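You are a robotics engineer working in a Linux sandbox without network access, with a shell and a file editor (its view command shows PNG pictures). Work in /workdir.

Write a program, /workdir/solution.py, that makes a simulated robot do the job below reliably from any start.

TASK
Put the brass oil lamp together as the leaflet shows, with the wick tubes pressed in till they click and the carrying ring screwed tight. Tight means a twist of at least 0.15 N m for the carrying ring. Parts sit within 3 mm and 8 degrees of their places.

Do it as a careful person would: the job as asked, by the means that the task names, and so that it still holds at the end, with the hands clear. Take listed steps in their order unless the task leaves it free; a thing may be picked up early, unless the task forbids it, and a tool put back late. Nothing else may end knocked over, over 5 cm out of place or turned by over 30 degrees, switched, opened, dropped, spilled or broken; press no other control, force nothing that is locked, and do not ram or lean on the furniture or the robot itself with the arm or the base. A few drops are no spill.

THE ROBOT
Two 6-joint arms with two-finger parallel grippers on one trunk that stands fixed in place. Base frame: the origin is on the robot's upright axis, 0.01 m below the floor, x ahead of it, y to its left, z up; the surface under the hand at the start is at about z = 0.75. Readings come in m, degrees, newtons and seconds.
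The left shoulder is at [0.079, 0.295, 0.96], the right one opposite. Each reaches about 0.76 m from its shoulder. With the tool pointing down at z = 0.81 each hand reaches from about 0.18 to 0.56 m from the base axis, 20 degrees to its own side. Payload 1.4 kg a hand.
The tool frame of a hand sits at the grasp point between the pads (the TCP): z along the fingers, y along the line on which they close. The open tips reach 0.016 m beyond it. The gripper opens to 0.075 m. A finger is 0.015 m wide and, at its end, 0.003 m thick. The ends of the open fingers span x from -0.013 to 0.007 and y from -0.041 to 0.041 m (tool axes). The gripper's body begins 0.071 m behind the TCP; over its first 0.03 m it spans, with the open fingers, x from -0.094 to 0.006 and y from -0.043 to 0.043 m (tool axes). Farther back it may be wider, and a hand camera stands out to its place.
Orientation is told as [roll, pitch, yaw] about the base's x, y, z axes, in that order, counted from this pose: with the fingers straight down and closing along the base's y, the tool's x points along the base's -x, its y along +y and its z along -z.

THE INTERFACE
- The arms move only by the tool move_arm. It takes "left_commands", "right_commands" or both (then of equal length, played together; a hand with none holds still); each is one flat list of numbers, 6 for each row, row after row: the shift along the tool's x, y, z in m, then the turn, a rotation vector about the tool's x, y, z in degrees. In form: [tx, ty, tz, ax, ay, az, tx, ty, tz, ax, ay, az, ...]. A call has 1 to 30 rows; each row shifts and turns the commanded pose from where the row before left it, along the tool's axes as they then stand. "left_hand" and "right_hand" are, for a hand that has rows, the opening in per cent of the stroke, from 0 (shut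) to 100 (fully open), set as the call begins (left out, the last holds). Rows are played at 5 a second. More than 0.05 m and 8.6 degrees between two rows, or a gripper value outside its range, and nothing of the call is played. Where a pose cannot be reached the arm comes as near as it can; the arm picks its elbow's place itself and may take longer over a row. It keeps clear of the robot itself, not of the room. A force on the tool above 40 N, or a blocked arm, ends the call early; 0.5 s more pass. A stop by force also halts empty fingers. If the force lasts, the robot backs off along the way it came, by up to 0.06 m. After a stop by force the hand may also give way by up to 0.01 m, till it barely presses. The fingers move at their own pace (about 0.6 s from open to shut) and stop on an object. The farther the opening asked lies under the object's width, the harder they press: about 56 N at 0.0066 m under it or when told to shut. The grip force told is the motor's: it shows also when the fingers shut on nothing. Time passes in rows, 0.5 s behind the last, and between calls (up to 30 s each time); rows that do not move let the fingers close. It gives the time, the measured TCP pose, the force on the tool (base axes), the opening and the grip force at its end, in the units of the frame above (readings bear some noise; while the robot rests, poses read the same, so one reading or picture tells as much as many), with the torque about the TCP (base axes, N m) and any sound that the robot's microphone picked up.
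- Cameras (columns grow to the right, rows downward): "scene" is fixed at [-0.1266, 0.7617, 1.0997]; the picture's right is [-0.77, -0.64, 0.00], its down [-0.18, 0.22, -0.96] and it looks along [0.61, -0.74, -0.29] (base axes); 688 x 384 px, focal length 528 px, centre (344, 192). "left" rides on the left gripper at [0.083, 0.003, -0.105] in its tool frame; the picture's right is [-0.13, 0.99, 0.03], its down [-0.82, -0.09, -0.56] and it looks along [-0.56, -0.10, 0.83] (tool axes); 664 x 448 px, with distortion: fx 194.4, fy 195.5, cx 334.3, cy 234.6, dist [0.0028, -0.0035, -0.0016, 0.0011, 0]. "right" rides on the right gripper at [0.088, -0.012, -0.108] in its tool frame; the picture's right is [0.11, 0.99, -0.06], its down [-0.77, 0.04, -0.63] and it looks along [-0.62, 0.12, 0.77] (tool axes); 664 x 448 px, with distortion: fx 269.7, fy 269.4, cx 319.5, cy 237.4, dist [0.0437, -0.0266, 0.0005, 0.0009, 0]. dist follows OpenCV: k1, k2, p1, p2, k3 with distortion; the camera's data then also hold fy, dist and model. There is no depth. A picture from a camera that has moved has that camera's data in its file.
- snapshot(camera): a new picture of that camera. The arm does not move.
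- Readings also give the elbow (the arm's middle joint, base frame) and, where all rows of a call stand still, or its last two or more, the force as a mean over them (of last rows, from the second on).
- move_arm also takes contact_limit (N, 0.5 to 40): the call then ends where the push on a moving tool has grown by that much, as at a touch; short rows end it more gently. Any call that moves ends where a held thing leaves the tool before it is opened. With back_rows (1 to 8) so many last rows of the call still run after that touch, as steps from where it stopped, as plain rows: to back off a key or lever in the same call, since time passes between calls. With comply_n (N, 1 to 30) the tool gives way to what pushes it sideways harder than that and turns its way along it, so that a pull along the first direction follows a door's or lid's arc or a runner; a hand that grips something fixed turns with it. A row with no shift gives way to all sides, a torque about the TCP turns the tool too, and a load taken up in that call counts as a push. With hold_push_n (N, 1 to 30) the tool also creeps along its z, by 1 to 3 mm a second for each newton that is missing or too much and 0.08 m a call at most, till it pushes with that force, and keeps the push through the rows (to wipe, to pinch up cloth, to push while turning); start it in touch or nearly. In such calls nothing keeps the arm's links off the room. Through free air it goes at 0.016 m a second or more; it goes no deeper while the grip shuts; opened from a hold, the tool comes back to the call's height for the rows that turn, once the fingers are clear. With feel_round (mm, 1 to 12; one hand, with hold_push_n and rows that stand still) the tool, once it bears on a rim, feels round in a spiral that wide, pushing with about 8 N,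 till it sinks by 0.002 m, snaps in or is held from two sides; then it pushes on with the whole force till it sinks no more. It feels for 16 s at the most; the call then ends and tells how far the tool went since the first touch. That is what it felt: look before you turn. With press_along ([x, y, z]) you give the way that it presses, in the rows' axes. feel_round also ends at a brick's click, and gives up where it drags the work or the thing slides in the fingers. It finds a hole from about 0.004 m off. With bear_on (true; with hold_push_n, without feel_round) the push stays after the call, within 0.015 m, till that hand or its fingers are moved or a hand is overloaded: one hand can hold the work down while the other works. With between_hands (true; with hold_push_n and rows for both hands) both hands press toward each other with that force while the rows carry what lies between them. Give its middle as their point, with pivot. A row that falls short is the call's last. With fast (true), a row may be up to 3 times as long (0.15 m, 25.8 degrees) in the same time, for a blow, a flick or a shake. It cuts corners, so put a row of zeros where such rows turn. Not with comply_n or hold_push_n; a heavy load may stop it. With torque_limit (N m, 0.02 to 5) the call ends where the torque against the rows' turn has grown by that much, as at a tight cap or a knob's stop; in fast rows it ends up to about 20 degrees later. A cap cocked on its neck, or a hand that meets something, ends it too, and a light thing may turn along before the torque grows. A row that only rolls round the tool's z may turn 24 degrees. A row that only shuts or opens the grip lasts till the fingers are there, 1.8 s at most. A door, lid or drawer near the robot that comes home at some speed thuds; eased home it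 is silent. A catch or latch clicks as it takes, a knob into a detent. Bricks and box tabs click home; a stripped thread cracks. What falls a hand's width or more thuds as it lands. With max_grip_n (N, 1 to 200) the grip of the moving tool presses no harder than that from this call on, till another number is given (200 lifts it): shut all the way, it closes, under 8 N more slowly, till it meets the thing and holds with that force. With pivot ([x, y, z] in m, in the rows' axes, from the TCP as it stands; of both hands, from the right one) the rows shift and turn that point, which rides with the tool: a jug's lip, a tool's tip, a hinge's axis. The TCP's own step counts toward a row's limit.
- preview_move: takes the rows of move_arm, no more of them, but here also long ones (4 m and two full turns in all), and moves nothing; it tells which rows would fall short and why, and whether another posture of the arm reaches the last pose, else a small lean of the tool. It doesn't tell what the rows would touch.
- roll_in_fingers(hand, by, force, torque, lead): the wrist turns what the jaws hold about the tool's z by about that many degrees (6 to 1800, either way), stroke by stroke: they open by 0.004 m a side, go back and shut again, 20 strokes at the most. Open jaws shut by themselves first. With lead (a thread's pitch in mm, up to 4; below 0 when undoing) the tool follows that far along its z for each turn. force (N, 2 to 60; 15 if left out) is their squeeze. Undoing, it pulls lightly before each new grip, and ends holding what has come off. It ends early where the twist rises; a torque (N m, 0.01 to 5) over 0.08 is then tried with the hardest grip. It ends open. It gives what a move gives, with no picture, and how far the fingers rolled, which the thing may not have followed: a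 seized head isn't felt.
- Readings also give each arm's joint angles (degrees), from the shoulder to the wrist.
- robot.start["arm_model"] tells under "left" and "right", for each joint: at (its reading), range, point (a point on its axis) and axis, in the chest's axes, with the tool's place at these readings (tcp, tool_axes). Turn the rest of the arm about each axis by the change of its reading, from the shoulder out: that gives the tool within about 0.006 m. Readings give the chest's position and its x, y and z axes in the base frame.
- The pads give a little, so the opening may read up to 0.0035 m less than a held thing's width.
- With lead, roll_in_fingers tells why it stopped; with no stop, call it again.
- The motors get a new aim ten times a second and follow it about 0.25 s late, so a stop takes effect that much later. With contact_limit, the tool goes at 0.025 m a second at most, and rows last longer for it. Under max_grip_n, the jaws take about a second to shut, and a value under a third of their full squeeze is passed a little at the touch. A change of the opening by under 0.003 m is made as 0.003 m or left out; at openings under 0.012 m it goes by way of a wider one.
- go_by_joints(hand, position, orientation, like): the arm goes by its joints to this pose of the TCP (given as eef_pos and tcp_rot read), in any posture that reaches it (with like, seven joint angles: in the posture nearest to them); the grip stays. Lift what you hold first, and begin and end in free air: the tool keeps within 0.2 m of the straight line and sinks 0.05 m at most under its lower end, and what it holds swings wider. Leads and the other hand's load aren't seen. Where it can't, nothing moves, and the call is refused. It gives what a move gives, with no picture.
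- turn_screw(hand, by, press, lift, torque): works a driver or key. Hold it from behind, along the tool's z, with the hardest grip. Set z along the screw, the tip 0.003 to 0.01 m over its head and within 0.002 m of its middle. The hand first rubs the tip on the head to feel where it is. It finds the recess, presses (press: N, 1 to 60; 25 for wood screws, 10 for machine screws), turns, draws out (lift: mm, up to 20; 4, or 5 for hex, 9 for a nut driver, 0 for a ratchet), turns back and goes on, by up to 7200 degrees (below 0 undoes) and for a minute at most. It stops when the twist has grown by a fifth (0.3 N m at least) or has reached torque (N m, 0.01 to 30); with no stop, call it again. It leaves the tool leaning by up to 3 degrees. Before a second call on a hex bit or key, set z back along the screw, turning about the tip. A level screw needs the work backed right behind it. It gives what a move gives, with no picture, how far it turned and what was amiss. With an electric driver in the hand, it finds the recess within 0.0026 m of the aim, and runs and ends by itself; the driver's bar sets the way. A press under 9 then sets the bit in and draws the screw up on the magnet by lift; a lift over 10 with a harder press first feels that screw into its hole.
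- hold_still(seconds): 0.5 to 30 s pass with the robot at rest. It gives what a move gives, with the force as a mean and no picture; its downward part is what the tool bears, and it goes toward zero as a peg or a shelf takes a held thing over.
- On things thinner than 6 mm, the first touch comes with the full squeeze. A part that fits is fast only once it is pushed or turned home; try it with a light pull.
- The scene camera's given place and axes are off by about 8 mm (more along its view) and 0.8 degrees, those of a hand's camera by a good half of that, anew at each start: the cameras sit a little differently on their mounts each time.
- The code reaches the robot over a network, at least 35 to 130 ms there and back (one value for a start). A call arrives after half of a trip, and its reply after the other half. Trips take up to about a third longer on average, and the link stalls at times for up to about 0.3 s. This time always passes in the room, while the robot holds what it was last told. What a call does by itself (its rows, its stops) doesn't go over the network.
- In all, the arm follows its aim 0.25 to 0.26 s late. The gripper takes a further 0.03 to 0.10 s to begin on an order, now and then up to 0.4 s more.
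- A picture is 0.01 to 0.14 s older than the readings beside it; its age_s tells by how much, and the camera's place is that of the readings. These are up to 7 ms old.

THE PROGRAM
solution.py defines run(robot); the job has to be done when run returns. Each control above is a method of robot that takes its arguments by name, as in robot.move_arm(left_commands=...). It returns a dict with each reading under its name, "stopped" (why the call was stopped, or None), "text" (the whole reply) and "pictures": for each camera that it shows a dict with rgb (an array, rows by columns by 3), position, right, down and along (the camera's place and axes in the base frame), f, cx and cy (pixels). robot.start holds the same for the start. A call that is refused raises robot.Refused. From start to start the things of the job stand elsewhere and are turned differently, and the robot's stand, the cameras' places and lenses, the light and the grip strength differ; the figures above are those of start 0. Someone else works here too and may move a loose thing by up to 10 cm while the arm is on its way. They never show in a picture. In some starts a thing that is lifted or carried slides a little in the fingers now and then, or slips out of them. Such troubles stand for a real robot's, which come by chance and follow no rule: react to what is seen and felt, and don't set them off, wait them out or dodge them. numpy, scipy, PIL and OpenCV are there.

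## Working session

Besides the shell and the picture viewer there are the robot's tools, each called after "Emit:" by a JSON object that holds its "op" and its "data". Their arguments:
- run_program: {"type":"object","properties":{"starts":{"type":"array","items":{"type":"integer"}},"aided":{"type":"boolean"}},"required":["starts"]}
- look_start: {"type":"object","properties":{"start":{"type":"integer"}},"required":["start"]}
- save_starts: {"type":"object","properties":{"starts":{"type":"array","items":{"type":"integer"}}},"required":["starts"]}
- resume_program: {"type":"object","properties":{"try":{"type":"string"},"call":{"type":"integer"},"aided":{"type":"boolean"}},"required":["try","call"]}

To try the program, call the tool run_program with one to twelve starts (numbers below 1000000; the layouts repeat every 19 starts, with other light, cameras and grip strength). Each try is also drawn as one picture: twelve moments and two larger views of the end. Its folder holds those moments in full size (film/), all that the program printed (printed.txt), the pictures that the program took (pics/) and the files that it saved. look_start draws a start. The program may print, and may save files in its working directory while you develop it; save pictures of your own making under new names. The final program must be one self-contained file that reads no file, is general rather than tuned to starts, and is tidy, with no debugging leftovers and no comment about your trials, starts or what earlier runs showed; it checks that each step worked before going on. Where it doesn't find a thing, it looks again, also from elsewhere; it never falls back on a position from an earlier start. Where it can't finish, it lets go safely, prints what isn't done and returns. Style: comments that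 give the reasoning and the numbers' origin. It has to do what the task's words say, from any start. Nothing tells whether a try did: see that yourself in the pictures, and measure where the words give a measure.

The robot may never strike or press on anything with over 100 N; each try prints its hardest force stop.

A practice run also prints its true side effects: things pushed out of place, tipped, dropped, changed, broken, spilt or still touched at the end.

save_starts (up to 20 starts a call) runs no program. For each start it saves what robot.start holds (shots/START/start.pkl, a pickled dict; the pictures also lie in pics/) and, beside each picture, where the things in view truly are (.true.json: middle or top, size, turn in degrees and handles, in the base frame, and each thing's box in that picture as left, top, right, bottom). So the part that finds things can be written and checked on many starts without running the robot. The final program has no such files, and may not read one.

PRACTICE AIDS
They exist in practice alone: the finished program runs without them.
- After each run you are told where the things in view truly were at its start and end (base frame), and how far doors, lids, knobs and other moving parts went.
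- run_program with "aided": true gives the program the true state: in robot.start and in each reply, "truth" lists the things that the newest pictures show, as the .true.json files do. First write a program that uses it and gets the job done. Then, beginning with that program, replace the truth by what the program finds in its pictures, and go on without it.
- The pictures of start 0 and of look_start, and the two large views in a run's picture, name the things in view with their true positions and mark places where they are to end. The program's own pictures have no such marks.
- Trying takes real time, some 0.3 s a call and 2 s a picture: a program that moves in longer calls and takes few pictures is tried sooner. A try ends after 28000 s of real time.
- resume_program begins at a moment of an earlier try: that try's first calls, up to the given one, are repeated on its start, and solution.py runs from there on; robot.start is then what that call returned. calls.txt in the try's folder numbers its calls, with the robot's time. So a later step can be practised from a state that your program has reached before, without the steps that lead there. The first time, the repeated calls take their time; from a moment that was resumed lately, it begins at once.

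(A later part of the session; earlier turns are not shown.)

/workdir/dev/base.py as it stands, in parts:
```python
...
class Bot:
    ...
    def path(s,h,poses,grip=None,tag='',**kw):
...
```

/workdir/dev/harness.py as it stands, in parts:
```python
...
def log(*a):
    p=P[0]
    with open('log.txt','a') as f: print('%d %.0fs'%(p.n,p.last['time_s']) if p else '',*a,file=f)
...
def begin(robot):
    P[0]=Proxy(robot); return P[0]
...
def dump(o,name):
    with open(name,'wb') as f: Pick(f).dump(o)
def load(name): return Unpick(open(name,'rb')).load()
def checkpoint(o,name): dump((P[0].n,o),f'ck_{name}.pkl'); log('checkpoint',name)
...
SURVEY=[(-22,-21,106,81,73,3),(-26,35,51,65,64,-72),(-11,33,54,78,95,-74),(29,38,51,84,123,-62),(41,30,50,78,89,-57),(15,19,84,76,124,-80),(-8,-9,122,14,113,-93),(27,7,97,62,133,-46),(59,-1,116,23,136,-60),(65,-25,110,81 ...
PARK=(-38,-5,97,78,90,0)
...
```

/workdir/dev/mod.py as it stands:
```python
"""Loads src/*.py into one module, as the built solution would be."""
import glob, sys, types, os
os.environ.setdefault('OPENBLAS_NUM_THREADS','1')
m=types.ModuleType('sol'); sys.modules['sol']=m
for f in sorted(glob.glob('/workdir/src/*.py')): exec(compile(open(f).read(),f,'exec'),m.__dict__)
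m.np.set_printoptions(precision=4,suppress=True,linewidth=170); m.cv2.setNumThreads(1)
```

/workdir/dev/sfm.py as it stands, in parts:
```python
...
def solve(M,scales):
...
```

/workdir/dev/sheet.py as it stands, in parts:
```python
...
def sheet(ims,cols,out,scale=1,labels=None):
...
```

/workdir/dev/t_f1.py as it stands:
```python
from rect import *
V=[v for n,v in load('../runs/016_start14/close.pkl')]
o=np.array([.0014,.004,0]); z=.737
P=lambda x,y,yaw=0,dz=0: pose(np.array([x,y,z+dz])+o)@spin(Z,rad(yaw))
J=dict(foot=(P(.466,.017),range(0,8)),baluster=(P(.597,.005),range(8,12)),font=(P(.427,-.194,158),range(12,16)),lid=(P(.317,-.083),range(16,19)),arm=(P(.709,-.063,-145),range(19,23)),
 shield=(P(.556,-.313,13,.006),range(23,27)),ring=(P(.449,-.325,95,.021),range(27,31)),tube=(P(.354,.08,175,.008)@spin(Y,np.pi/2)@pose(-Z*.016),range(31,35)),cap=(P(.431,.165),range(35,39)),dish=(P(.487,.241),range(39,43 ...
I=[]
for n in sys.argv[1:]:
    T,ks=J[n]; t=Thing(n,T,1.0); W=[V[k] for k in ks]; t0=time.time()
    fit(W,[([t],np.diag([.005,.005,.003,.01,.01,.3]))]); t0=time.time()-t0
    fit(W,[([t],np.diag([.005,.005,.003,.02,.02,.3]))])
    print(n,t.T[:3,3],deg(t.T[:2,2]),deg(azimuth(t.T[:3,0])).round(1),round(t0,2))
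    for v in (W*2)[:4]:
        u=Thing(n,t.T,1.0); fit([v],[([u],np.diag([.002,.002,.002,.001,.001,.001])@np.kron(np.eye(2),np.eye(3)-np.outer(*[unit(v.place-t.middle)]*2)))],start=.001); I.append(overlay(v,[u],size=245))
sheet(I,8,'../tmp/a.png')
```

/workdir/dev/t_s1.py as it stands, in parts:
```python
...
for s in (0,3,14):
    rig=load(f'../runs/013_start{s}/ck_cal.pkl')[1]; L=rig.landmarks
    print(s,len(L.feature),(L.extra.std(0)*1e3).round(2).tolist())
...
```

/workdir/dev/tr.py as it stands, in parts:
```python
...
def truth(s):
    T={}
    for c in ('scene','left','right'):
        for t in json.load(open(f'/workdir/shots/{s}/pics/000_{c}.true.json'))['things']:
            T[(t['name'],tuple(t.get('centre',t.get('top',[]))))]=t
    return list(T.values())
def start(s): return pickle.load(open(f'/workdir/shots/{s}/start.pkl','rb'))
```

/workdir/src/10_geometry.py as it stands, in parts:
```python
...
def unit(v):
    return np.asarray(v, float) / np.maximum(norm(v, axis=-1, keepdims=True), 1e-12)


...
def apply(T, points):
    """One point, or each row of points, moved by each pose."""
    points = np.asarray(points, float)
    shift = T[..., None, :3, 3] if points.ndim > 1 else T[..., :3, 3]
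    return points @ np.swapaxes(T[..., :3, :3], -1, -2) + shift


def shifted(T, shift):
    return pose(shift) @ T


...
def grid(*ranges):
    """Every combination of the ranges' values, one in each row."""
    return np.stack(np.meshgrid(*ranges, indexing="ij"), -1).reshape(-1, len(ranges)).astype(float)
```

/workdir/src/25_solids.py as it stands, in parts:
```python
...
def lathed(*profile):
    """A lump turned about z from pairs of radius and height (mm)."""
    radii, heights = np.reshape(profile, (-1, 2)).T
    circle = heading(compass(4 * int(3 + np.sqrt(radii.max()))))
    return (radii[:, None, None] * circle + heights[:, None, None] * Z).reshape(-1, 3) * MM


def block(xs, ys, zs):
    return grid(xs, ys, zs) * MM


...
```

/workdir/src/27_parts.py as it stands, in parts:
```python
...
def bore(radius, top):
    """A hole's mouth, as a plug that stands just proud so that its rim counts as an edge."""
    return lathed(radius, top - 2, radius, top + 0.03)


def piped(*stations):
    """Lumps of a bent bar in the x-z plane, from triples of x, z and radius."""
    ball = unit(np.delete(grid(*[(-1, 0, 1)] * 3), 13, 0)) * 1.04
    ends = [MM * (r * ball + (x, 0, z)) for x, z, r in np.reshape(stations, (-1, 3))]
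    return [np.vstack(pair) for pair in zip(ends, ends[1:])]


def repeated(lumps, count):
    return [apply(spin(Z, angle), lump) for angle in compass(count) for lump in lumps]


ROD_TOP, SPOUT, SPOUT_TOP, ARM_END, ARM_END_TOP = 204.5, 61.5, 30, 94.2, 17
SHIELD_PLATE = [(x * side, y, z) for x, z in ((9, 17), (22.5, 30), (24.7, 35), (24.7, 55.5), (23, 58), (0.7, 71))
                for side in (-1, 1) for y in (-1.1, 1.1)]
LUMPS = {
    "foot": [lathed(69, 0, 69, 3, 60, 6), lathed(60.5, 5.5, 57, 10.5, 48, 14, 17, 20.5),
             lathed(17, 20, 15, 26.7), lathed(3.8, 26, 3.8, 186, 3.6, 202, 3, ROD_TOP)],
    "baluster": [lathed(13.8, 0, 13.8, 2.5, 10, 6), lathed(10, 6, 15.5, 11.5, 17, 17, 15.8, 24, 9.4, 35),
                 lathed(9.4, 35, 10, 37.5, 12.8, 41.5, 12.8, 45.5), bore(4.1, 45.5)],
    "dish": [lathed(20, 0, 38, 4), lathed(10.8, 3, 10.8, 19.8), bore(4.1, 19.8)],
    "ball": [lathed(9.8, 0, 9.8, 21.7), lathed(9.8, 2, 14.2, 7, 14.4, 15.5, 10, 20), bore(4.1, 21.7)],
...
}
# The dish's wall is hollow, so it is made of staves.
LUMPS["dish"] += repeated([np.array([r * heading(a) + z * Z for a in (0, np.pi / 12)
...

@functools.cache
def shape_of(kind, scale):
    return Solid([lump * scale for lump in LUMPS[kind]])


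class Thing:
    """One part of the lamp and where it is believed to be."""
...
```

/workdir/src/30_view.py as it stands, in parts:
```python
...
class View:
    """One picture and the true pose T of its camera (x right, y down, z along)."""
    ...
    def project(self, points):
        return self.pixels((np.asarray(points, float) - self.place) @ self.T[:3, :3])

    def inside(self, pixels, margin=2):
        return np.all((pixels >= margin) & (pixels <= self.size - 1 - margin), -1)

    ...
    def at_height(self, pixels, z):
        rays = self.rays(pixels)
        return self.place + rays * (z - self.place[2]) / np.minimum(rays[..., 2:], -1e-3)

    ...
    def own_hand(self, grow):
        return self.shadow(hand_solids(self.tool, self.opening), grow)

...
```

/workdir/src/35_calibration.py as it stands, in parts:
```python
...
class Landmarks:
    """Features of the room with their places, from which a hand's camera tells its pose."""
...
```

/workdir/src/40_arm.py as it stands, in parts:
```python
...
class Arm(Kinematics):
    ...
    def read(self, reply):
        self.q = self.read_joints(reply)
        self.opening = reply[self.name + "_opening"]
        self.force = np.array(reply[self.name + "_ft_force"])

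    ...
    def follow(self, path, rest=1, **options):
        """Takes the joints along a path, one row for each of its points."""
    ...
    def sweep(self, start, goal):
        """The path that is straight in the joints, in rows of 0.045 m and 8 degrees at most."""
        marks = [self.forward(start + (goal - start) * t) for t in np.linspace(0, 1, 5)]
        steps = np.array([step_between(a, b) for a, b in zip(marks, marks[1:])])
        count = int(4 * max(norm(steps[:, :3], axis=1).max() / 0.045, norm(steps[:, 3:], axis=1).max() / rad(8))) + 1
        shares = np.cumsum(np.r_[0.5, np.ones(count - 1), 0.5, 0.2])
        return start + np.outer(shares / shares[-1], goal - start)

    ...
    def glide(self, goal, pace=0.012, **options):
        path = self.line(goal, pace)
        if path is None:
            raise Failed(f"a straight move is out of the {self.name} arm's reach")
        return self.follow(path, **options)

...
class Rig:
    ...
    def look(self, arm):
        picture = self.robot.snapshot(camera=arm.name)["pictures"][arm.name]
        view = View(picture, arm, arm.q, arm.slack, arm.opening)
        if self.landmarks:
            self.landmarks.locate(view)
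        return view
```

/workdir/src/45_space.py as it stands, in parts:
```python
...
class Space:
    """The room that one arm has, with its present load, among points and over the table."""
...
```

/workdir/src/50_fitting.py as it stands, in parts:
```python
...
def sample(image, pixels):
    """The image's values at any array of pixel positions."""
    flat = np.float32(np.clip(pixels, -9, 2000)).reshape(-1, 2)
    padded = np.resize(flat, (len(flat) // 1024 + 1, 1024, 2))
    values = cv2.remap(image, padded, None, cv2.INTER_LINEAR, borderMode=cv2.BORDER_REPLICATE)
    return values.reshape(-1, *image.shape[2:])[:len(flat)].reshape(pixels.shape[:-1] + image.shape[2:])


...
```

View /workdir/tmp/a.png

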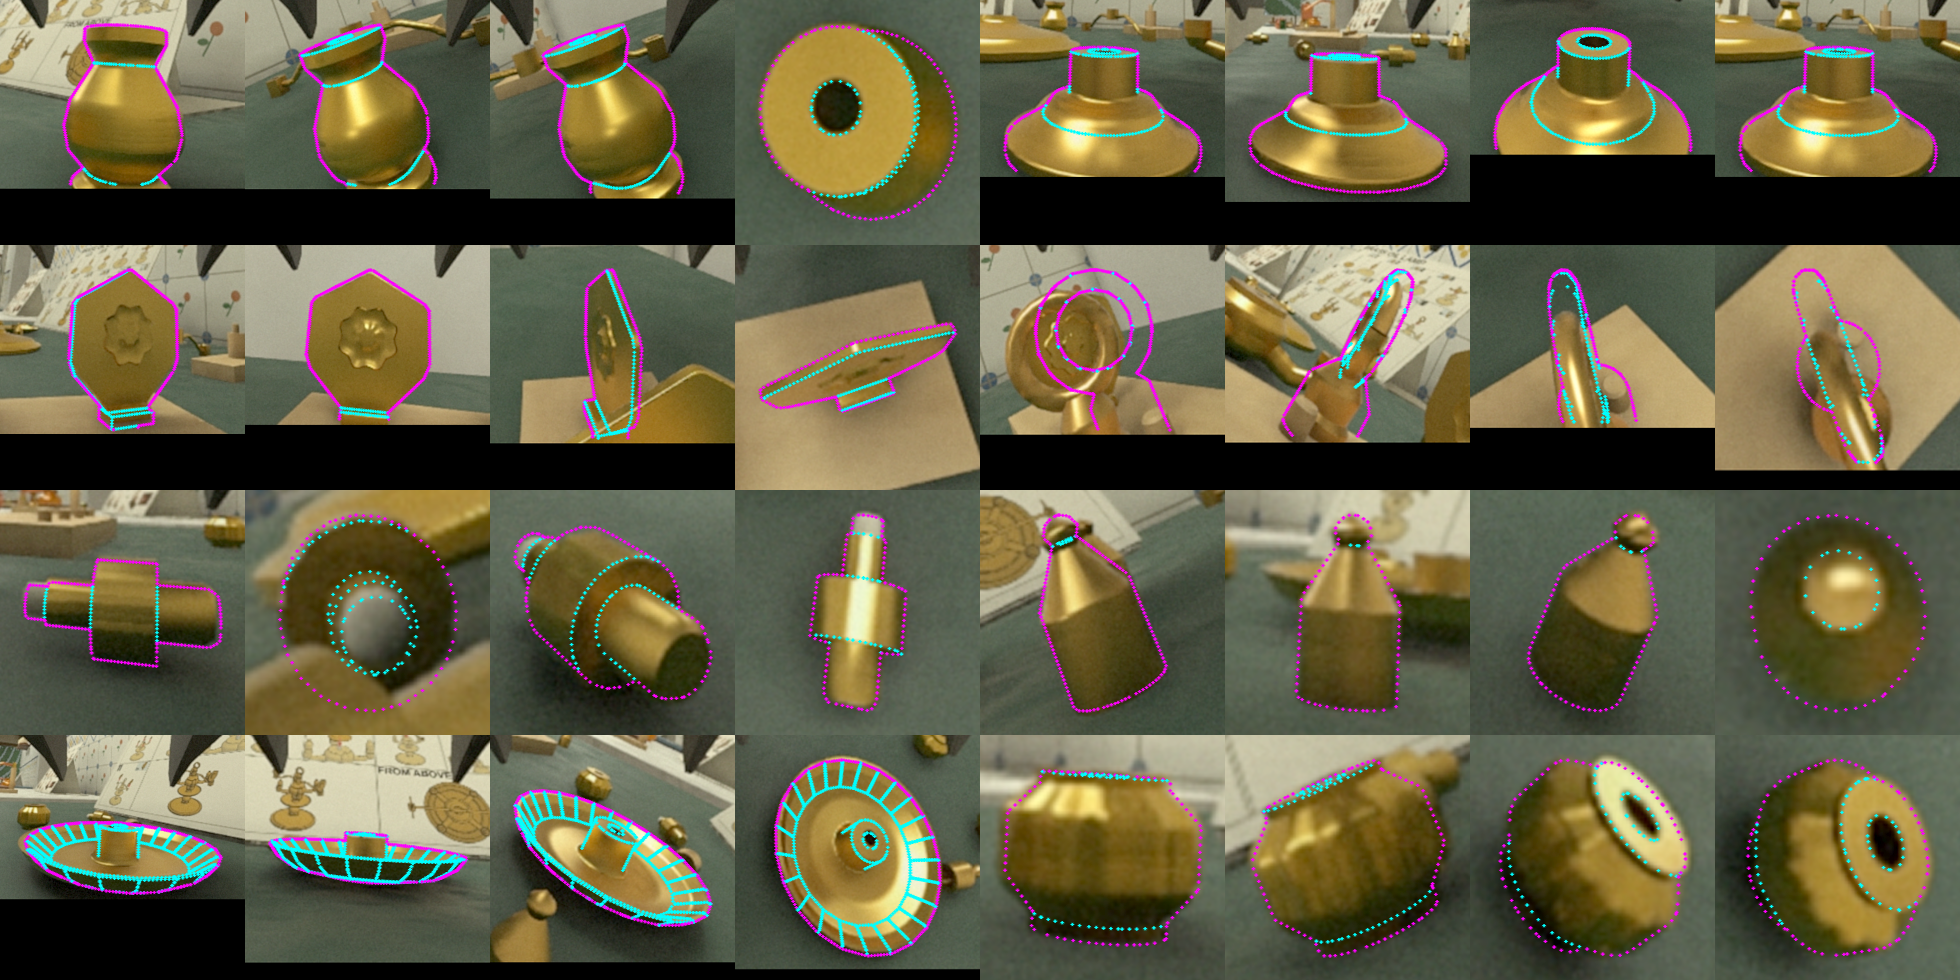

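```bash
cd /workdir/dev; python - <<'E'
p='/workdir/src/27_parts.py'; s=open(p).read()
a=s.index("# The dish's wall"); b=s.index("\n\n@functools.cache")
s=s[:a]+s[b:]
s=s.replace("lathed(20, 0, 38, 4), lathed(10.8, 3,","lathed(20, 0, 38, 4, 45, 8, 49, 13), lathed(10.8, 3,")
open(p,'w').write(s)
from harness import *
C=load('../runs/016_start14/close.pkl'); rig=C[0][1].arm.rig
t=time.time(); L=Landmarks(rig.landmarks.views+[v for n,v in C],False); print(time.time()-t,len(L.feature),L.extra[32:].std(0)*1e3); rig.landmarks=L
dump(C,'../runs/016_start14/close.pkl')
E
sed -i 's/P(.449,-.325,95,.021)/P(.4455,-.332,75,.021)/' t_f1.py
cat > t_f2.py <<'E'
from rect import *
exec(open('t_f1.py').read().split('I=[]')[0])
import re
src=open('../src/27_parts.py').read(); src=src[src.index('LUMPS = {'):]
for n in sys.argv[1:]:
    T,ks=J[n]; W=[V[k] for k in ks]; t=Thing(n,T,1.0)
    W+=[v for v in V if v not in W and norm(v.place-t.middle)<.3 and v.inside(v.project(t.middle))]
    others=[Thing(k,J[k][0],1.0) for k in J if k!=n]
    body=src[src.index(f'"{n}"')+5:]; body=body[:re.search(r'\n    "|\n}',body).start()]
    prof=[np.reshape(eval('('+m+')'),(-1,2)).astype(float) for m in re.findall(r'lathed\(([^()]*)\)',body)]
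    bores=[eval('('+m+')') for m in re.findall(r'bore\(([^()]*)\)',body)]
    prof+=[np.array([(r,z-2),(r,z+.03)]) for r,z in bores]
    if n=='font': prof=[prof[0],prof[1],prof[3]]
    rest=LUMPS[n][len(prof):]
    for it in range(6):
        LUMPS[n]=[lathed(*p) for p in prof]+rest; shape_of.cache_clear()
        (O,_),=fit(W,[([t],np.diag([.003,.003,.003 if n in('tube','ring') else .0002,.01,.01,.1]))],others,start=.002)
        Pv=np.vstack(prof); seg=[(i,i+1) for a,p in zip(np.cumsum([0]+[len(p) for p in prof]),prof) for i in range(a,a+len(p)-1)]; seg=np.array(seg)
        rows=[];rhs=[];N=len(Pv)
        for k,o in enumerate(O):
            if not len(o.points): continue
            l=apply(inv(t.T),o.points)*1e3; rz=np.c_[norm(l[:,:2],axis=1),l[:,2]]; a,b=Pv[seg[:,0]],Pv[seg[:,1]]
            u=np.clip(((rz[:,None]-a)*(b-a)).sum(2)/((b-a)**2).sum(1),0,1); d=norm(a+u[...,None]*(b-a)-rz[:,None],axis=2); j=d.argmin(1); i=np.arange(len(l)); u=u[i,j]; on=d[i,j]<.4
            br=(o.by_shift*(unit(l*(1,1,0))@t.T[:3,:3].T)).sum(1)*MM*on; bz=o.by_shift@t.T[:3,2]*MM*on
            A=np.zeros((len(l),2*N+2*len(O)))
            for c,w in((0,1-u),(1,u)): A[i,2*seg[j,c]]+=w*br; A[i,2*seg[j,c]+1]+=w*bz
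            A[:,2*N+2*k:2*N+2*k+2]=o.normal*1.5
            sg=2.5 if it<3 else 1.2; w=o.merit*np.exp(-.5*(o.offsets/sg)**2); m=(w*o.offsets).sum(1)/(w.sum(1)+1e-9); w=np.sqrt(w.sum(1)/(w.sum(1)+.1))*np.where(o.outer,1,.5)
            rows.append(A*w[:,None]); rhs.append(m*w)
        A=np.vstack(rows); x=np.linalg.solve(A.T@A+np.diag([8]*(2*N)+[2]*(2*len(O))),A.T@np.concatenate(rhs)); Pv=Pv+x[:2*N].reshape(-1,2)
        prof=np.split(Pv,np.cumsum([len(p) for p in prof])[:-1])
        if bores: prof[-1][1,1]=prof[-2][-1,1]+.03; prof[-1][0]=prof[-1][1]-(0,2)
    print(n,len(W),t.T[:3,3],deg(t.T[:2,2]).round(1),[p.round(1).ravel().tolist() for p in prof])
E
python t_f2.py foot baluster dish ball font lid tube cap arm ring
```

```text
6.002174377441406 12188 [0.8077 0.2889 0.2915 0.3543 0.5215 0.5835]
foot 12 [0.4653 0.0167 0.7384] [0.2 0. ] [[67.2, -1.0, 69.7, 2.8, 60.2, 6.3], [59.5, 5.4, 57.6, 12.1, 48.6, 14.0, 16.8, 19.9], [16.6, 20.4, 14.9, 26.0], [3.8, 25.9, 3.9, 185.9, 3.5, 201.3, 2.7, 204.4]]
baluster 8 [0.5959 0.0037 0.7381] [0.2 0. ] [[13.8, -1.2, 13.7, 1.5, 9.2, 4.2], [9.0, 4.3, 16.2, 11.5, 17.3, 14.8, 16.4, 22.4, 8.7, 34.6], [9.2, 34.2, 9.3, 37.8, 12.8, 40.5, 12.9, 43.7], [4.1, 41.7, 4.1, 43.7]]
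dish 9 [0.4866 0.2399 0.7375] [0.2 0. ] [[20.8, -0.1, 36.8, 4.2, 44.4, 7.4, 49.3, 13.5], [10.8, 3.0, 10.7, 19.1], [3.8, 17.2, 3.8, 19.2]]
ball 9 [0.4368 0.3338 0.7371] [0.5 0.2] [[9.7, 0.3, 9.9, 21.6], [9.8, 2.1, 14.4, 6.9, 14.3, 15.4, 11.1, 19.0], [3.9, 17.1, 3.9, 19.1]]
font 10 [ 0.4256 -0.1945  0.7392] [0.2 0.1] [[16.5, -0.7, 24.9, 6.2, 28.1, 14.0, 28.0, 25.3, 21.9, 31.9], [21.5, 30.0, 21.8, 35.9], [3.9, 34.0, 3.9, 36.0]]
lid 6 [ 0.3156 -0.0836  0.7383] [0.2 0.1] [[23.0, -0.1, 23.5, 2.0, 15.1, 7.1], [16.2, 7.4, 14.3, 9.2, 8.6, 11.4], [8.7, 10.8, 8.9, 20.9], [4.0, 18.9, 4.0, 20.9]]
tube 13 [0.3709 0.0775 0.7462] [-57.    6.1] [[3.8, 0.4, 4.8, 2.0, 4.8, 9.7], [8.2, 9.7, 8.1, 19.6], [3.7, 19.8, 3.9, 28.4], [3.1, 28.0, 2.7, 32.4]]
cap 11 [0.4306 0.1648 0.7375] [ 0.3 -0. ] [[7.7, -0.1, 7.7, 13.7, 2.2, 22.9], [2.5, 22.6, 3.4, 25.1, 2.5, 26.4, 0.7, 27.5]]
arm 7 [ 0.708  -0.0643  0.7377] [ 0.3 -0.3] [[9.7, 23.9, 9.8, 41.6], [3.9, 39.7, 3.9, 41.7]]
ring 7 [ 0.4487 -0.3277  0.7586] [-0.4 -0.1] [[9.2, -0.5, 9.6, 14.7, 4.8, 21.0]]
```

```bash
cd /workdir/dev; python - <<'E'
p='/workdir/src/27_parts.py'; s=open(p).read()
a=s.index("ROD_TOP, SPOUT"); b=s.index("\n\n@functools.cache")
s=s[:a]+'''ROD_TOP, SPOUT, SPOUT_TOP, ARM_END, ARM_END_TOP = 204.8, 61.5, 31.2, 94.2, 17.3
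SHIELD_PLATE = [(x * side, y, z) for x, z in ((9, 17), (22.5, 30), (24.7, 35), (24.7, 55.5), (23, 58), (0.7, 71))
                for side in (-1, 1) for y in (-1.1, 1.1)]
LUMPS = {
    "foot": [lathed(68.5, 0, 69, 4, 60, 7.5), lathed(59.5, 6.6, 57.6, 12.8, 48.6, 15.2, 16.8, 21),
             lathed(16.7, 21, 14.9, 27.2), lathed(3.8, 26, 3.8, 186, 3.5, 202, 2.8, ROD_TOP)],
    "baluster": [lathed(13.8, 0, 13.7, 2.5, 9.2, 5.2), lathed(9, 5.2, 16.2, 12.4, 17.1, 15.7, 16.3, 23.3, 9, 35.3),
                 lathed(8.8, 32, 9.3, 38.6), lathed(9.2, 38.5, 12.8, 41.4, 12.8, 45), bore(4.1, 45)],
    "dish": [lathed(20.8, 0, 37, 4.4, 44.4, 7.7, 49, 13.7), lathed(10.8, 3, 10.8, 19.5), bore(4, 19.5)],
    "ball": [lathed(9.8, 0, 9.8, 21.5), lathed(9.8, 2, 14.3, 6.9, 14.3, 15.4, 10.5, 19.5), bore(4, 21.5)],
    "font": [lathed(16, 0, 24.9, 7.4, 28.1, 15.2, 28, 26.5, 21.9, 33), lathed(21.7, 31, 21.7, 37.1), bore(4, 37.1)]
    + repeated(piped(26, 12.7, 6.3, 45, 10.2, 5.4, 59, 16.2, 5)
               + [lump + SPOUT * MM * X for lump in (lathed(6, 12.2, 9, 18.2, 9, SPOUT_TOP), bore(4.8, SPOUT_TOP))], 4),
    "lid": [lathed(23.3, 0, 23.5, 2.4, 15.1, 7.6), lathed(16, 7, 14.3, 9.7, 8.8, 11.9),
            lathed(8.8, 10, 8.8, 21.5), bore(4, 21.5)],
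    "tube": [lathed(3.8, 0, 4.75, 1.6, 4.75, 11), lathed(8.15, 9.5, 8.15, 19.4), lathed(3.8, 18, 3.8, 28.2),
             lathed(2.9, 27, 2.8, 32.2)],
    "cap": [lathed(7.75, 0, 7.75, 13.9, 2.2, 23), lathed(2.2, 22.8, 3.3, 25.2, 2.5, 26.6, 0.7, 27.6)],
    "arm": [lathed(9.8, 24.3, 9.8, 42.1), bore(4, 42.1)]
    + repeated(piped(9, 30.3, 2.7, 37, 31.8, 2.7, 58, 20.8, 2.7, 72, 10.3, 2.7, 78, 8.8, 2.7, 88, 8.8, 2.7)
               + [block((ARM_END - w, ARM_END + w), (-w, w), zs) for w, zs in
                  ((7, (0, ARM_END_TOP)), (3.8, (15, ARM_END_TOP + 0.03)))], 2),
    "shield": [np.array(SHIELD_PLATE) * MM, block((-9, 9), (-5.4, 5.4), (13, 17)),
               block((-3.4, 3.4), (-3.4, 3.4), (0, 14))],
    "ring": [lathed(9.6, 0, 9.7, 15, 4.8, 21.3)]
    + piped([(15.5 * np.sin(a), 34.9 - 15.5 * np.cos(a), 3.2) for a in np.linspace(0, 2 * np.pi, 17)]),
}
'''+s[b:]
open(p,'w').write(s)
from harness import *
for s in (14,):
    rig=load(f'../runs/013_start{s}/ck_cal.pkl')[1]; G=grid(np.arange(.2,.81,.05),np.arange(-.55,.56,.05),[.75])
    n=np.zeros(len(G),int)
    for v in rig.landmarks.views[16:]:
        px=v.project(G); n+=v.inside(px)&(sample(np.float32(v.own_hand(3)),px)<.5)&(norm(G-v.place,axis=1)<.62)
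    print(n.reshape(13,-1))
E
```

```text
[[ 2  2  1  1  2  3  3  3  3  5  4  4  4  4  2  1  1  0  0  0  0  0  0]
 [ 3  3  5  8  6  5  5  4  4  5  7  6  4  2  2  2  1  0  0  0  0  0  0]
 [ 4  5  6 10  9  6  6  6  6  7  7  6  5  2  2  2  1  0  0  0  0  0  0]
 [ 5  6  8  9 10 10  9  9 10  7  5  5  5  3  2  2  1  1  0  0  0  0  0]
 [ 4  5  8 11 12 12 12 11 10  8  6  7  6  3  3  2  2  2  0  0  0  0  0]
 [ 3  4  9 10 10 11 11 12  9  7  7  8  7  4  3  3  3  2  0  0  0  0  0]
 [ 4  5  8  9 10 11 10 11 11 11  8  7  6  5  4  3  3  3  0  0  0  0  0]
 [ 3  6  5  7 10 10 10 10 12 11  9  7  6  5  4  3  3  2  1  0  0  0  0]
 [ 3  6  6  8 10 11 11 11  9  8  8  6  7  6  4  3  3  2  1  1  0  0  0]
 [ 2  4  5  7  9 11 10 11 10 10  7  7  7  7  5  3  2  1  1  0  0  0  0]
 [ 4  4  5  6  9  9 10 11 10  8  5  7  5  4  5  2  2  1  0  0  0  0  0]
 [ 3  4  6  5  5  7  8  7  8  7  5  5  3  2  3  3  1  0  0  0  0  0  0]
 [ 2  2  4  4  6  3  3  5  3  3  3  1  0  0  1  0  0  0  0  0  0  0  0]]
```

```bash
cd /workdir
cat > dev/s_survey.py <<'E'
import sys; sys.path.insert(0,'/workdir/dev')
from harness import *
def run(robot):
    robot=begin(robot); rig=Rig(robot); V=[]
    for a in rig.arms:
        T=a.tool; a.glide(shifted(T,Z*max(0.005,1.01-T[2,3])),rest=0); a.follow(a.sweep(a.q,rad(PARK)))
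    for a in rig.arms:
        for q in SURVEY+[PARK]:
            a.follow(a.sweep(a.q,rad(q)),rest=3); V.append(rig.look(a))
    rig.landmarks=Landmarks(V,True)
    rig.scene=View(robot.snapshot(camera='scene')['pictures']['scene'])
    checkpoint(rig,'cal')
E
cp dev/s_survey.py solution.py
```

```text
(no output)
```

Emit:
{"op": "run_program", "data": {"starts": [2,5,10,11,15,16,17,18]}}

```text
start 2: the program ran to its end; ended at 118 s after 71 calls; force stops 0; side effects: none; picture: runs/017_start2/film.png
truly, at the start (base frame, m): lamp foot middle [0.612, 0.007, 0.829], turned -92.0 degrees; brass baluster middle [0.664, 0.429, 0.753], turned -7.0 degrees; drip dish middle [0.698, 0.244, 0.74], turned -26.0 degrees; ribbed ball middle [0.394, 0.339, 0.741], turned 165.0 degrees; four-spout oil font middle [0.483, -0.184, 0.749], turned 36.0 degrees; font lid middle [0.553, 0.103, 0.741], turned 72.0 degrees; snuffer cap middle [0.473, 0.085, 0.744], turned -15.0 degrees; snuffer cap middle [0.488, 0.043, 0.744], turned -164.0 degrees; snuffer cap middle [0.544, 0.194, 0.744], turned 123.0 degrees; snuffer cap middle [0.65, 0.346, 0.744], turned -86.0 degrees; shade arm middle [0.713, 0.031, 0.751], turned -84.0 degrees; brass shield middle [0.559, -0.351, 0.772], turned 175.0 degrees; brass shield middle [0.616, -0.356, 0.772], turned -100.0 degrees; wick tube middle [0.594, 0.216, 0.739], turned -99.0 degrees; wick tube middle [0.586, 0.272, 0.739], turned 179.0 degrees; wick tube middle [0.478, 0.16, 0.739], turned -99.0 degrees
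truly, at the end (base frame, m): lamp foot middle [0.612, 0.007, 0.829], turned -92.0 degrees; brass baluster middle [0.664, 0.429, 0.753], turned -7.0 degrees; drip dish middle [0.698, 0.244, 0.74], turned -26.0 degrees; ribbed ball middle [0.394, 0.339, 0.741], turned 165.0 degrees; four-spout oil font middle [0.483, -0.184, 0.749], turned 36.0 degrees; font lid middle [0.553, 0.103, 0.741], turned 72.0 degrees; snuffer cap middle [0.473, 0.085, 0.744], turned -15.0 degrees; snuffer cap middle [0.488, 0.043, 0.744], turned -164.0 degrees; snuffer cap middle [0.544, 0.194, 0.744], turned 123.0 degrees; snuffer cap middle [0.65, 0.346, 0.744], turned -86.0 degrees; shade arm middle [0.713, 0.031, 0.751], turned -84.0 degrees; brass shield middle [0.559, -0.351, 0.772], turned 175.0 degrees; brass shield middle [0.616, -0.356, 0.772], turned -100.0 degrees; wick tube middle [0.594, 0.216, 0.739], turned -99.0 degrees; wick tube middle [0.586, 0.272, 0.739], turned 179.0 degrees; wick tube middle [0.478, 0.16, 0.739], turned -99.0 degrees

start 5: the program ran to its end; ended at 118 s after 71 calls; force stops 0; side effects: none; picture: runs/017_start5/film.png
truly, at the start (base frame, m): lamp foot middle [0.406, -0.049, 0.842], turned -167.0 degrees; brass baluster middle [0.299, -0.223, 0.766], turned -139.0 degrees; drip dish middle [0.58, 0.012, 0.754], turned -154.0 degrees; ribbed ball middle [0.655, 0.163, 0.755], turned -43.0 degrees; four-spout oil font middle [0.395, -0.191, 0.762], turned -80.0 degrees; font lid middle [0.648, -0.135, 0.755], turned -18.0 degrees; snuffer cap middle [0.348, 0.186, 0.758], turned 173.0 degrees; snuffer cap middle [0.538, 0.417, 0.758], turned -170.0 degrees; snuffer cap middle [0.425, 0.425, 0.758], turned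 47.0 degrees; snuffer cap middle [0.365, 0.252, 0.758], turned 105.0 degrees; shade arm middle [0.532, -0.082, 0.765], turned 95.0 degrees; brass shield middle [0.375, -0.307, 0.785], turned -178.0 degrees; brass shield middle [0.43, -0.304, 0.785], turned -178.0 degrees; wick tube middle [0.35, 0.379, 0.753], turned -158.0 degrees; wick tube middle [0.455, 0.05, 0.753], turned 14.0 degrees; wick tube middle [0.335, 0.313, 0.753], turned -136.0 degrees
truly, at the end (base frame, m): lamp foot middle [0.406, -0.049, 0.842], turned -167.0 degrees; brass baluster middle [0.299, -0.223, 0.766], turned -139.0 degrees; drip dish middle [0.58, 0.012, 0.754], turned -154.0 degrees; ribbed ball middle [0.655, 0.163, 0.755], turned -43.0 degrees; four-spout oil font middle [0.395, -0.191, 0.762], turned -80.0 degrees; font lid middle [0.648, -0.135, 0.755], turned -18.0 degrees; snuffer cap middle [0.348, 0.186, 0.758], turned 173.0 degrees; snuffer cap middle [0.538, 0.417, 0.758], turned -170.0 degrees; snuffer cap middle [0.425, 0.425, 0.758], turned 47.0 degrees; snuffer cap middle [0.365, 0.252, 0.758], turned 105.0 degrees; shade arm middle [0.532, -0.082, 0.765], turned 95.0 degrees; brass shield middle [0.375, -0.307, 0.785], turned -178.0 degrees; brass shield middle [0.43, -0.304, 0.785], turned -178.0 degrees; wick tube middle [0.35, 0.379, 0.753], turned -158.0 degrees; wick tube middle [0.455, 0.05, 0.753], turned 14.0 degrees; wick tube middle [0.335, 0.313, 0.753], turned -136.0 degrees

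start 10: the program ran to its end; ended at 114 s after 71 calls; force stops 0; side effects: none; picture: runs/017_start10/film.png
truly, at the start (base frame, m): lamp foot middle [0.433, -0.212, 0.831], turned -57.0 degrees; brass baluster middle [0.588, -0.216, 0.753], turned 69.0 degrees; drip dish middle [0.58, -0.033, 0.74], turned -108.0 degrees; ribbed ball middle [0.43, 0.239, 0.741], turned 132.0 degrees; four-spout oil font middle [0.322, -0.351, 0.749], turned 174.0 degrees; font lid middle [0.447, -0.406, 0.741], turned -133.0 degrees; snuffer cap middle [0.583, -0.014, 0.749], turned 43.0 degrees; snuffer cap middle [0.341, 0.026, 0.744], turned 46.0 degrees; snuffer cap middle [0.314, -0.136, 0.744], turned 123.0 degrees; snuffer cap middle [0.615, -0.274, 0.744], turned -162.0 degrees; shade arm middle [0.572, -0.458, 0.751], turned -82.0 degrees; brass shield middle [0.314, -0.471, 0.772], turned 154.0 degrees; brass shield middle [0.366, -0.496, 0.772], turned 154.0 degrees; wick tube middle [0.559, 0.201, 0.739], turned 164.0 degrees; wick tube middle [0.529, 0.1, 0.739], turned 63.0 degrees; wick tube middle [0.647, -0.076, 0.739], turned 60.0 degrees
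truly, at the end (base frame, m): lamp foot middle [0.433, -0.212, 0.831], turned -57.0 degrees; brass baluster middle [0.588, -0.216, 0.753], turned 69.0 degrees; drip dish middle [0.58, -0.033, 0.74], turned -108.0 degrees; ribbed ball middle [0.43, 0.239, 0.741], turned 132.0 degrees; four-spout oil font middle [0.322, -0.351, 0.749], turned 174.0 degrees; font lid middle [0.447, -0.406, 0.741], turned -133.0 degrees; snuffer cap middle [0.583, -0.014, 0.749], turned 43.0 degrees; snuffer cap middle [0.341, 0.026, 0.744], turned 46.0 degrees; snuffer cap middle [0.314, -0.136, 0.744], turned 123.0 degrees; snuffer cap middle [0.615, -0.274, 0.744], turned -162.0 degrees; shade arm middle [0.572, -0.458, 0.751], turned -82.0 degrees; brass shield middle [0.314, -0.471, 0.772], turned 154.0 degrees; brass shield middle [0.366, -0.496, 0.772], turned 154.0 degrees; wick tube middle [0.559, 0.201, 0.739], turned 164.0 degrees; wick tube middle [0.529, 0.1, 0.739], turned 63.0 degrees; wick tube middle [0.647, -0.076, 0.739], turned 60.0 degrees

start 11: the program ran to its end; ended at 115 s after 71 calls; force stops 0; side effects: none; picture: runs/017_start11/film.png
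truly, at the start (base frame, m): lamp foot middle [0.514, 0.037, 0.845], turned -84.0 degrees; brass baluster middle [0.44, 0.369, 0.765], turned 149.0 degrees; drip dish middle [0.536, 0.262, 0.752], turned -74.0 degrees; ribbed ball middle [0.398, 0.146, 0.753], turned -172.0 degrees; four-spout oil font middle [0.424, -0.208, 0.761], turned 5.0 degrees; font lid middle [0.579, -0.177, 0.753], turned 39.0 degrees; snuffer cap middle [0.396, 0.105, 0.756], turned -59.0 degrees; snuffer cap middle [0.288, 0.375, 0.756], turned -113.0 degrees; shade arm middle [0.762, -0.224, 0.763], turned 56.0 degrees; brass shield middle [0.456, -0.311, 0.785], turned 4.0 degrees; brass shield middle [0.515, -0.312, 0.785], turned 179.0 degrees; wick tube middle [0.321, 0.108, 0.751], turned -21.0 degrees; wick tube middle [0.507, 0.458, 0.751], turned -107.0 degrees; wick tube middle [0.227, 0.371, 0.751], turned -26.0 degrees; wick tube middle [0.442, 0.202, 0.751], turned 61.0 degrees; carrying ring middle [0.398, -0.297, 0.791], turned -79.0 degrees
truly, at the end (base frame, m): lamp foot middle [0.514, 0.037, 0.845], turned -84.0 degrees; brass baluster middle [0.44, 0.369, 0.765], turned 149.0 degrees; drip dish middle [0.536, 0.262, 0.752], turned -74.0 degrees; ribbed ball middle [0.398, 0.146, 0.753], turned -172.0 degrees; four-spout oil font middle [0.424, -0.208, 0.761], turned 5.0 degrees; font lid middle [0.579, -0.177, 0.753], turned 39.0 degrees; snuffer cap middle [0.396, 0.105, 0.756], turned -59.0 degrees; snuffer cap middle [0.288, 0.375, 0.756], turned -113.0 degrees; snuffer cap middle [0.643, 0.112, 0.756], turned -28.0 degrees; snuffer cap middle [0.603, 0.066, 0.756], turned -71.0 degrees; shade arm middle [0.762, -0.224, 0.763], turned 56.0 degrees; brass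 shield middle [0.456, -0.311, 0.785], turned 4.0 degrees; brass shield middle [0.515, -0.312, 0.785], turned 179.0 degrees; wick tube middle [0.321, 0.108, 0.751], turned -21.0 degrees; wick tube middle [0.507, 0.458, 0.751], turned -107.0 degrees; wick tube middle [0.227, 0.371, 0.751], turned -26.0 degrees

start 15: the program ran to its end; ended at 113 s after 71 calls; force stops 0; side effects: none; picture: runs/017_start15/film.png
truly, at the start (base frame, m): lamp foot middle [0.482, -0.103, 0.846], turned -34.0 degrees; brass baluster middle [0.345, -0.096, 0.769], turned 105.0 degrees; drip dish middle [0.574, 0.06, 0.757], turned -88.0 degrees; ribbed ball middle [0.764, -0.156, 0.758], turned -77.0 degrees; four-spout oil font middle [0.609, -0.174, 0.765], turned 80.0 degrees; font lid middle [0.301, -0.184, 0.758], turned -142.0 degrees; snuffer cap middle [0.643, 0.145, 0.76], turned 55.0 degrees; snuffer cap middle [0.471, 0.357, 0.76], turned 170.0 degrees; snuffer cap middle [0.585, 0.259, 0.76], turned -150.0 degrees; snuffer cap middle [0.341, 0.15, 0.76], turned 168.0 degrees; shade arm middle [0.333, -0.274, 0.768], turned 162.0 degrees; brass shield middle [0.357, -0.424, 0.788], turned 150.0 degrees; brass shield middle [0.406, -0.452, 0.788], turned 62.0 degrees; wick tube middle [0.484, 0.085, 0.755], turned -12.0 degrees; wick tube middle [0.53, 0.227, 0.755], turned 53.0 degrees; wick tube middle [0.521, 0.166, 0.755], turned -13.0 degrees
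truly, at the end (base frame, m): lamp foot middle [0.482, -0.103, 0.846], turned -34.0 degrees; brass baluster middle [0.345, -0.096, 0.769], turned 105.0 degrees; drip dish middle [0.574, 0.06, 0.757], turned -88.0 degrees; ribbed ball middle [0.764, -0.156, 0.758], turned -77.0 degrees; four-spout oil font middle [0.609, -0.174, 0.765], turned 80.0 degrees; font lid middle [0.301, -0.184, 0.758], turned -142.0 degrees; snuffer cap middle [0.643, 0.145, 0.76], turned 55.0 degrees; snuffer cap middle [0.471, 0.357, 0.76], turned 170.0 degrees; snuffer cap middle [0.585, 0.259, 0.76], turned -150.0 degrees; snuffer cap middle [0.341, 0.15, 0.76], turned 168.0 degrees; shade arm middle [0.333, -0.274, 0.768], turned 162.0 degrees; brass shield middle [0.357, -0.424, 0.788], turned 150.0 degrees; brass shield middle [0.406, -0.452, 0.788], turned 62.0 degrees; wick tube middle [0.484, 0.085, 0.755], turned -12.0 degrees; wick tube middle [0.53, 0.227, 0.755], turned 53.0 degrees; wick tube middle [0.521, 0.166, 0.755], turned -13.0 degrees

start 16: the program ran to its end; ended at 113 s after 71 calls; force stops 0; side effects: none; picture: runs/017_start16/film.png
truly, at the start (base frame, m): lamp foot middle [0.496, -0.051, 0.849], turned -10.0 degrees; brass baluster middle [0.32, -0.087, 0.77], turned 50.0 degrees; drip dish middle [0.512, 0.196, 0.758], turned 43.0 degrees; ribbed ball middle [0.324, -0.248, 0.759], turned 114.0 degrees; four-spout oil font middle [0.453, -0.238, 0.766], turned -93.0 degrees; font lid middle [0.65, -0.15, 0.759], turned 89.0 degrees; snuffer cap middle [0.548, 0.095, 0.762], turned -105.0 degrees; snuffer cap middle [0.428, 0.304, 0.762], turned -4.0 degrees; snuffer cap middle [0.569, 0.159, 0.755], turned -122.0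 degrees; snuffer cap middle [0.371, -0.025, 0.762], turned -52.0 degrees; shade arm middle [0.644, -0.358, 0.769], turned 89.0 degrees; brass shield middle [0.388, -0.38, 0.79], turned -60.0 degrees; brass shield middle [0.436, -0.347, 0.79], turned 27.0 degrees; wick tube middle [0.475, 0.118, 0.756], turned 11.0 degrees; wick tube middle [0.285, 0.131, 0.756], turned 0.0 degrees; wick tube middle [0.516, 0.081, 0.756], turned 65.0 degrees
truly, at the end (base frame, m): lamp foot middle [0.496, -0.051, 0.849], turned -10.0 degrees; brass baluster middle [0.32, -0.087, 0.77], turned 50.0 degrees; drip dish middle [0.512, 0.196, 0.758], turned 43.0 degrees; ribbed ball middle [0.324, -0.248, 0.759], turned 114.0 degrees; four-spout oil font middle [0.453, -0.238, 0.766], turned -93.0 degrees; font lid middle [0.65, -0.15, 0.759], turned 89.0 degrees; snuffer cap middle [0.548, 0.095, 0.762], turned -105.0 degrees; snuffer cap middle [0.428, 0.304, 0.762], turned -4.0 degrees; snuffer cap middle [0.569, 0.159, 0.755], turned -122.0 degrees; snuffer cap middle [0.371, -0.025, 0.762], turned -52.0 degrees; shade arm middle [0.644, -0.358, 0.769], turned 89.0 degrees; brass shield middle [0.388, -0.38, 0.79], turned -60.0 degrees; brass shield middle [0.436, -0.347, 0.79], turned 27.0 degrees; wick tube middle [0.475, 0.118, 0.756], turned 11.0 degrees; wick tube middle [0.285, 0.131, 0.756], turned 0.0 degrees; wick tube middle [0.516, 0.081, 0.756], turned 65.0 degrees

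start 17: the program ran to its end; ended at 117 s after 71 calls; force stops 0; side effects: none; picture: runs/017_start17/film.png
truly, at the start (base frame, m): lamp foot middle [0.574, -0.169, 0.844], turned -176.0 degrees; brass baluster middle [0.626, 0.206, 0.767], turned 123.0 degrees; drip dish middle [0.669, 0.086, 0.755], turned -27.0 degrees; ribbed ball middle [0.717, -0.114, 0.756], turned 124.0 degrees; four-spout oil font middle [0.412, -0.077, 0.764], turned -122.0 degrees; font lid middle [0.724, -0.313, 0.756], turned 175.0 degrees; snuffer cap middle [0.376, 0.186, 0.759], turned -149.0 degrees; snuffer cap middle [0.568, 0.36, 0.759], turned -154.0 degrees; snuffer cap middle [0.519, 0.225, 0.774], turned -105.0 degrees; snuffer cap middle [0.43, 0.177, 0.759], turned 174.0 degrees; shade arm middle [0.429, -0.314, 0.766], turned 147.0 degrees; brass shield middle [0.45, -0.452, 0.787], turned 180.0 degrees; brass shield middle [0.506, -0.445, 0.787], turned -173.0 degrees; wick tube middle [0.374, 0.02, 0.754], turned 134.0 degrees; wick tube middle [0.482, 0.364, 0.754], turned -59.0 degrees; wick tube middle [0.455, 0.244, 0.754], turned -13.0 degrees
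truly, at the end (base frame, m): lamp foot middle [0.574, -0.169, 0.844], turned -176.0 degrees; brass baluster middle [0.626, 0.206, 0.767], turned 123.0 degrees; drip dish middle [0.669, 0.086, 0.755], turned -27.0 degrees; ribbed ball middle [0.717, -0.114, 0.756], turned 124.0 degrees; four-spout oil font middle [0.412, -0.077, 0.764], turned -122.0 degrees; font lid middle [0.724, -0.313, 0.756], turned 175.0 degrees; snuffer cap middle [0.376, 0.186, 0.759], turned -149.0 degrees; snuffer cap middle [0.568, 0.36, 0.759], turned -154.0 degrees; snuffer cap middle [0.519, 0.225, 0.774], turned -105.0 degrees; snuffer cap middle [0.43, 0.177, 0.759], turned 174.0 degrees; shade arm middle [0.429, -0.314, 0.766], turned 147.0 degrees; brass shield middle [0.45, -0.452, 0.787], turned 180.0 degrees; brass shield middle [0.506, -0.445, 0.787], turned -173.0 degrees; wick tube middle [0.374, 0.02, 0.754], turned 134.0 degrees; wick tube middle [0.482, 0.364, 0.754], turned -59.0 degrees; wick tube middle [0.455, 0.244, 0.754], turned -13.0 degrees

start 18: the program ran to its end; ended at 115 s after 71 calls; force stops 0; side effects: none; picture: runs/017_start18/film.png
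truly, at the start (base frame, m): lamp foot middle [0.462, 0.01, 0.85], turned -97.0 degrees; brass baluster middle [0.513, 0.124, 0.771], turned 0.0 degrees; drip dish middle [0.504, 0.226, 0.759], turned -69.0 degrees; ribbed ball middle [0.325, 0.041, 0.76], turned 178.0 degrees; four-spout oil font middle [0.375, -0.174, 0.768], turned 6.0 degrees; font lid middle [0.478, 0.315, 0.76], turned 48.0 degrees; snuffer cap middle [0.52, 0.213, 0.767], turned -86.0 degrees; snuffer cap middle [0.642, 0.128, 0.763], turned -67.0 degrees; snuffer cap middle [0.604, 0.256, 0.763], turned 41.0 degrees; snuffer cap middle [0.267, 0.156, 0.763], turned 58.0 degrees; shade arm middle [0.532, -0.157, 0.77], turned -94.0 degrees; brass shield middle [0.405, -0.368, 0.791], turned -46.0 degrees; brass shield middle [0.451, -0.333, 0.791], turned -144.0 degrees; wick tube middle [0.426, 0.263, 0.757], turned 81.0 degrees; wick tube middle [0.44, 0.115, 0.757], turned -48.0 degrees; wick tube middle [0.599, 0.201, 0.757], turned -101.0 degrees
truly, at the end (base frame, m): lamp foot middle [0.462, 0.01, 0.85], turned -97.0 degrees; brass baluster middle [0.513, 0.124, 0.771], turned 0.0 degrees; drip dish middle [0.504, 0.226, 0.759], turned -69.0 degrees; ribbed ball middle [0.325, 0.041, 0.76], turned 178.0 degrees; four-spout oil font middle [0.375, -0.174, 0.768], turned 6.0 degrees; font lid middle [0.478, 0.315, 0.76], turned 48.0 degrees; snuffer cap middle [0.52, 0.213, 0.767], turned -86.0 degrees; snuffer cap middle [0.642, 0.128, 0.763], turned -67.0 degrees; snuffer cap middle [0.604, 0.256, 0.763], turned 41.0 degrees; snuffer cap middle [0.267, 0.156, 0.763], turned 58.0 degrees; shade arm middle [0.532, -0.157, 0.77], turned -94.0 degrees; brass shield middle [0.405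, -0.368, 0.791], turned -46.0 degrees; brass shield middle [0.451, -0.333, 0.791], turned -144.0 degrees; wick tube middle [0.426, 0.263, 0.757], turned 81.0 degrees; wick tube middle [0.44, 0.115, 0.757], turned -48.0 degrees; wick tube middle [0.599, 0.201, 0.757], turned -101.0 degrees
```

```bash
cd /workdir/dev; cat >> harness.py <<'E'
import glob
def cal(s):
    return load(sorted(glob.glob(f'/workdir/runs/*_start{s}/ck_cal.pkl'))[-1])[1]
STARTS=(0,2,3,5,10,11,14,15,16,17,18)
E
cat > t_c1.py <<'E'
from rect import *; import tr
I=[]
for s in STARTS:
    rig=cal(s); T=tr.truth(s); z=[t for t in T if t['name']=='lamp foot'][0]['foot_top_z'][0]
    for a in rig.arms:
        C=[];M=[]
        for v in rig.landmarks.views:
            if v.arm is not a: continue
            px=grid(np.arange(0,664,2),np.arange(0,448,2)); p=v.at_height(px,z); ok=(p[:,0]>.33)&(p[:,0]<.75)&(abs(p[:,1])<.45)&(sample(np.float32(v.own_hand(8)),px)<.5)
            c=sample(cv2.GaussianBlur(np.float32(v.rgb),(0,0),.8),px[ok]); C.append(c)
            if len(c)>500: g=c[c[:,1]>c[:,0]*1.05]; M.append(np.median(g,0))
        C=np.vstack(C)+2; M=np.array(M); m=np.median(M,0)+2
        u=np.log(C[:,0]/C[:,1]*m[1]/m[0]); w=np.log(C[:,2]/C[:,1]*m[1]/m[2]); H=np.histogram2d(-w,u,[150,110],[[-.5,2.5],[-.6,1.6]])[0]
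        col=np.stack([np.histogram2d(-w,u,[150,110],[[-.5,2.5],[-.6,1.6]],weights=C[:,k])[0]/np.maximum(H,1) for k in (2,1,0)],-1)
        im=np.hstack([cv2.applyColorMap(np.uint8(np.clip(np.log1p(H)*36,0,255)),cv2.COLORMAP_JET),np.uint8(col)]); im[::25]//=2; im[:,5:110:25]//=2; im[:,115::25]+=30
        I.append(im); print(s,a.name[0],m.round(),np.log(M[:,[0,2]]/M[:,1:2]).std(0).round(2),M[:,1].min().round(),M[:,1].max().round(),end=' | ')
    print()
sheet(I,6,'../tmp/a.png',1.4)
E
python t_c1.py
```

```text
0 l [50. 60. 53.] [0.02 0.01] 52.0 66.0 | 0 r [47. 63. 54.] [0.02 0.  ] 56.0 73.0 | 
2 l [64. 71. 55.] [0.02 0.01] 65.0 85.0 | 2 r [54. 62. 51.] [0.02 0.01] 53.0 68.0 | 
3 l [50. 64. 55.] [0.02 0.01] 54.0 70.0 | 3 r [54. 61. 51.] [0.02 0.02] 51.0 70.0 | 
5 l [68. 82. 62.] [0.02 0.01] 71.0 89.0 | 5 r [71. 83. 64.] [0.02 0.01] 72.0 94.0 | 
10 l [60. 79. 63.] [0.02 0.01] 72.0 91.0 | 10 r [62. 80. 60.] [0.04 0.01] 69.0 93.0 | 
11 l [60. 67. 54.] [0.01 0.01] 57.0 72.0 | 11 r [65. 78. 64.] [0.01 0.01] 68.0 83.0 | 
14 l [57. 65. 56.] [0.02 0.01] 58.0 79.0 | 14 r [54. 67. 51.] [0.02 0.01] 58.0 72.0 | 
15 l [64. 81. 70.] [0.02 0.01] 71.0 93.0 | 15 r [53. 68. 55.] [0.03 0.02] 55.0 74.0 | 
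16 l [69. 87. 75.] [0.02 0.01] 73.0 98.0 | 16 r [69. 79. 61.] [0.02 0.02] 70.0 86.0 | 
17 l [55. 70. 57.] [0.02 0.01] 62.0 74.0 | 17 r [57. 71. 52.] [0.04 0.02] 59.0 76.0 | 
18 l [66. 77. 70.] [0.02 0.01] 70.0 86.0 | 18 r [65. 79. 71.] [0.01 0.  ] 68.0 87.0 | 
```

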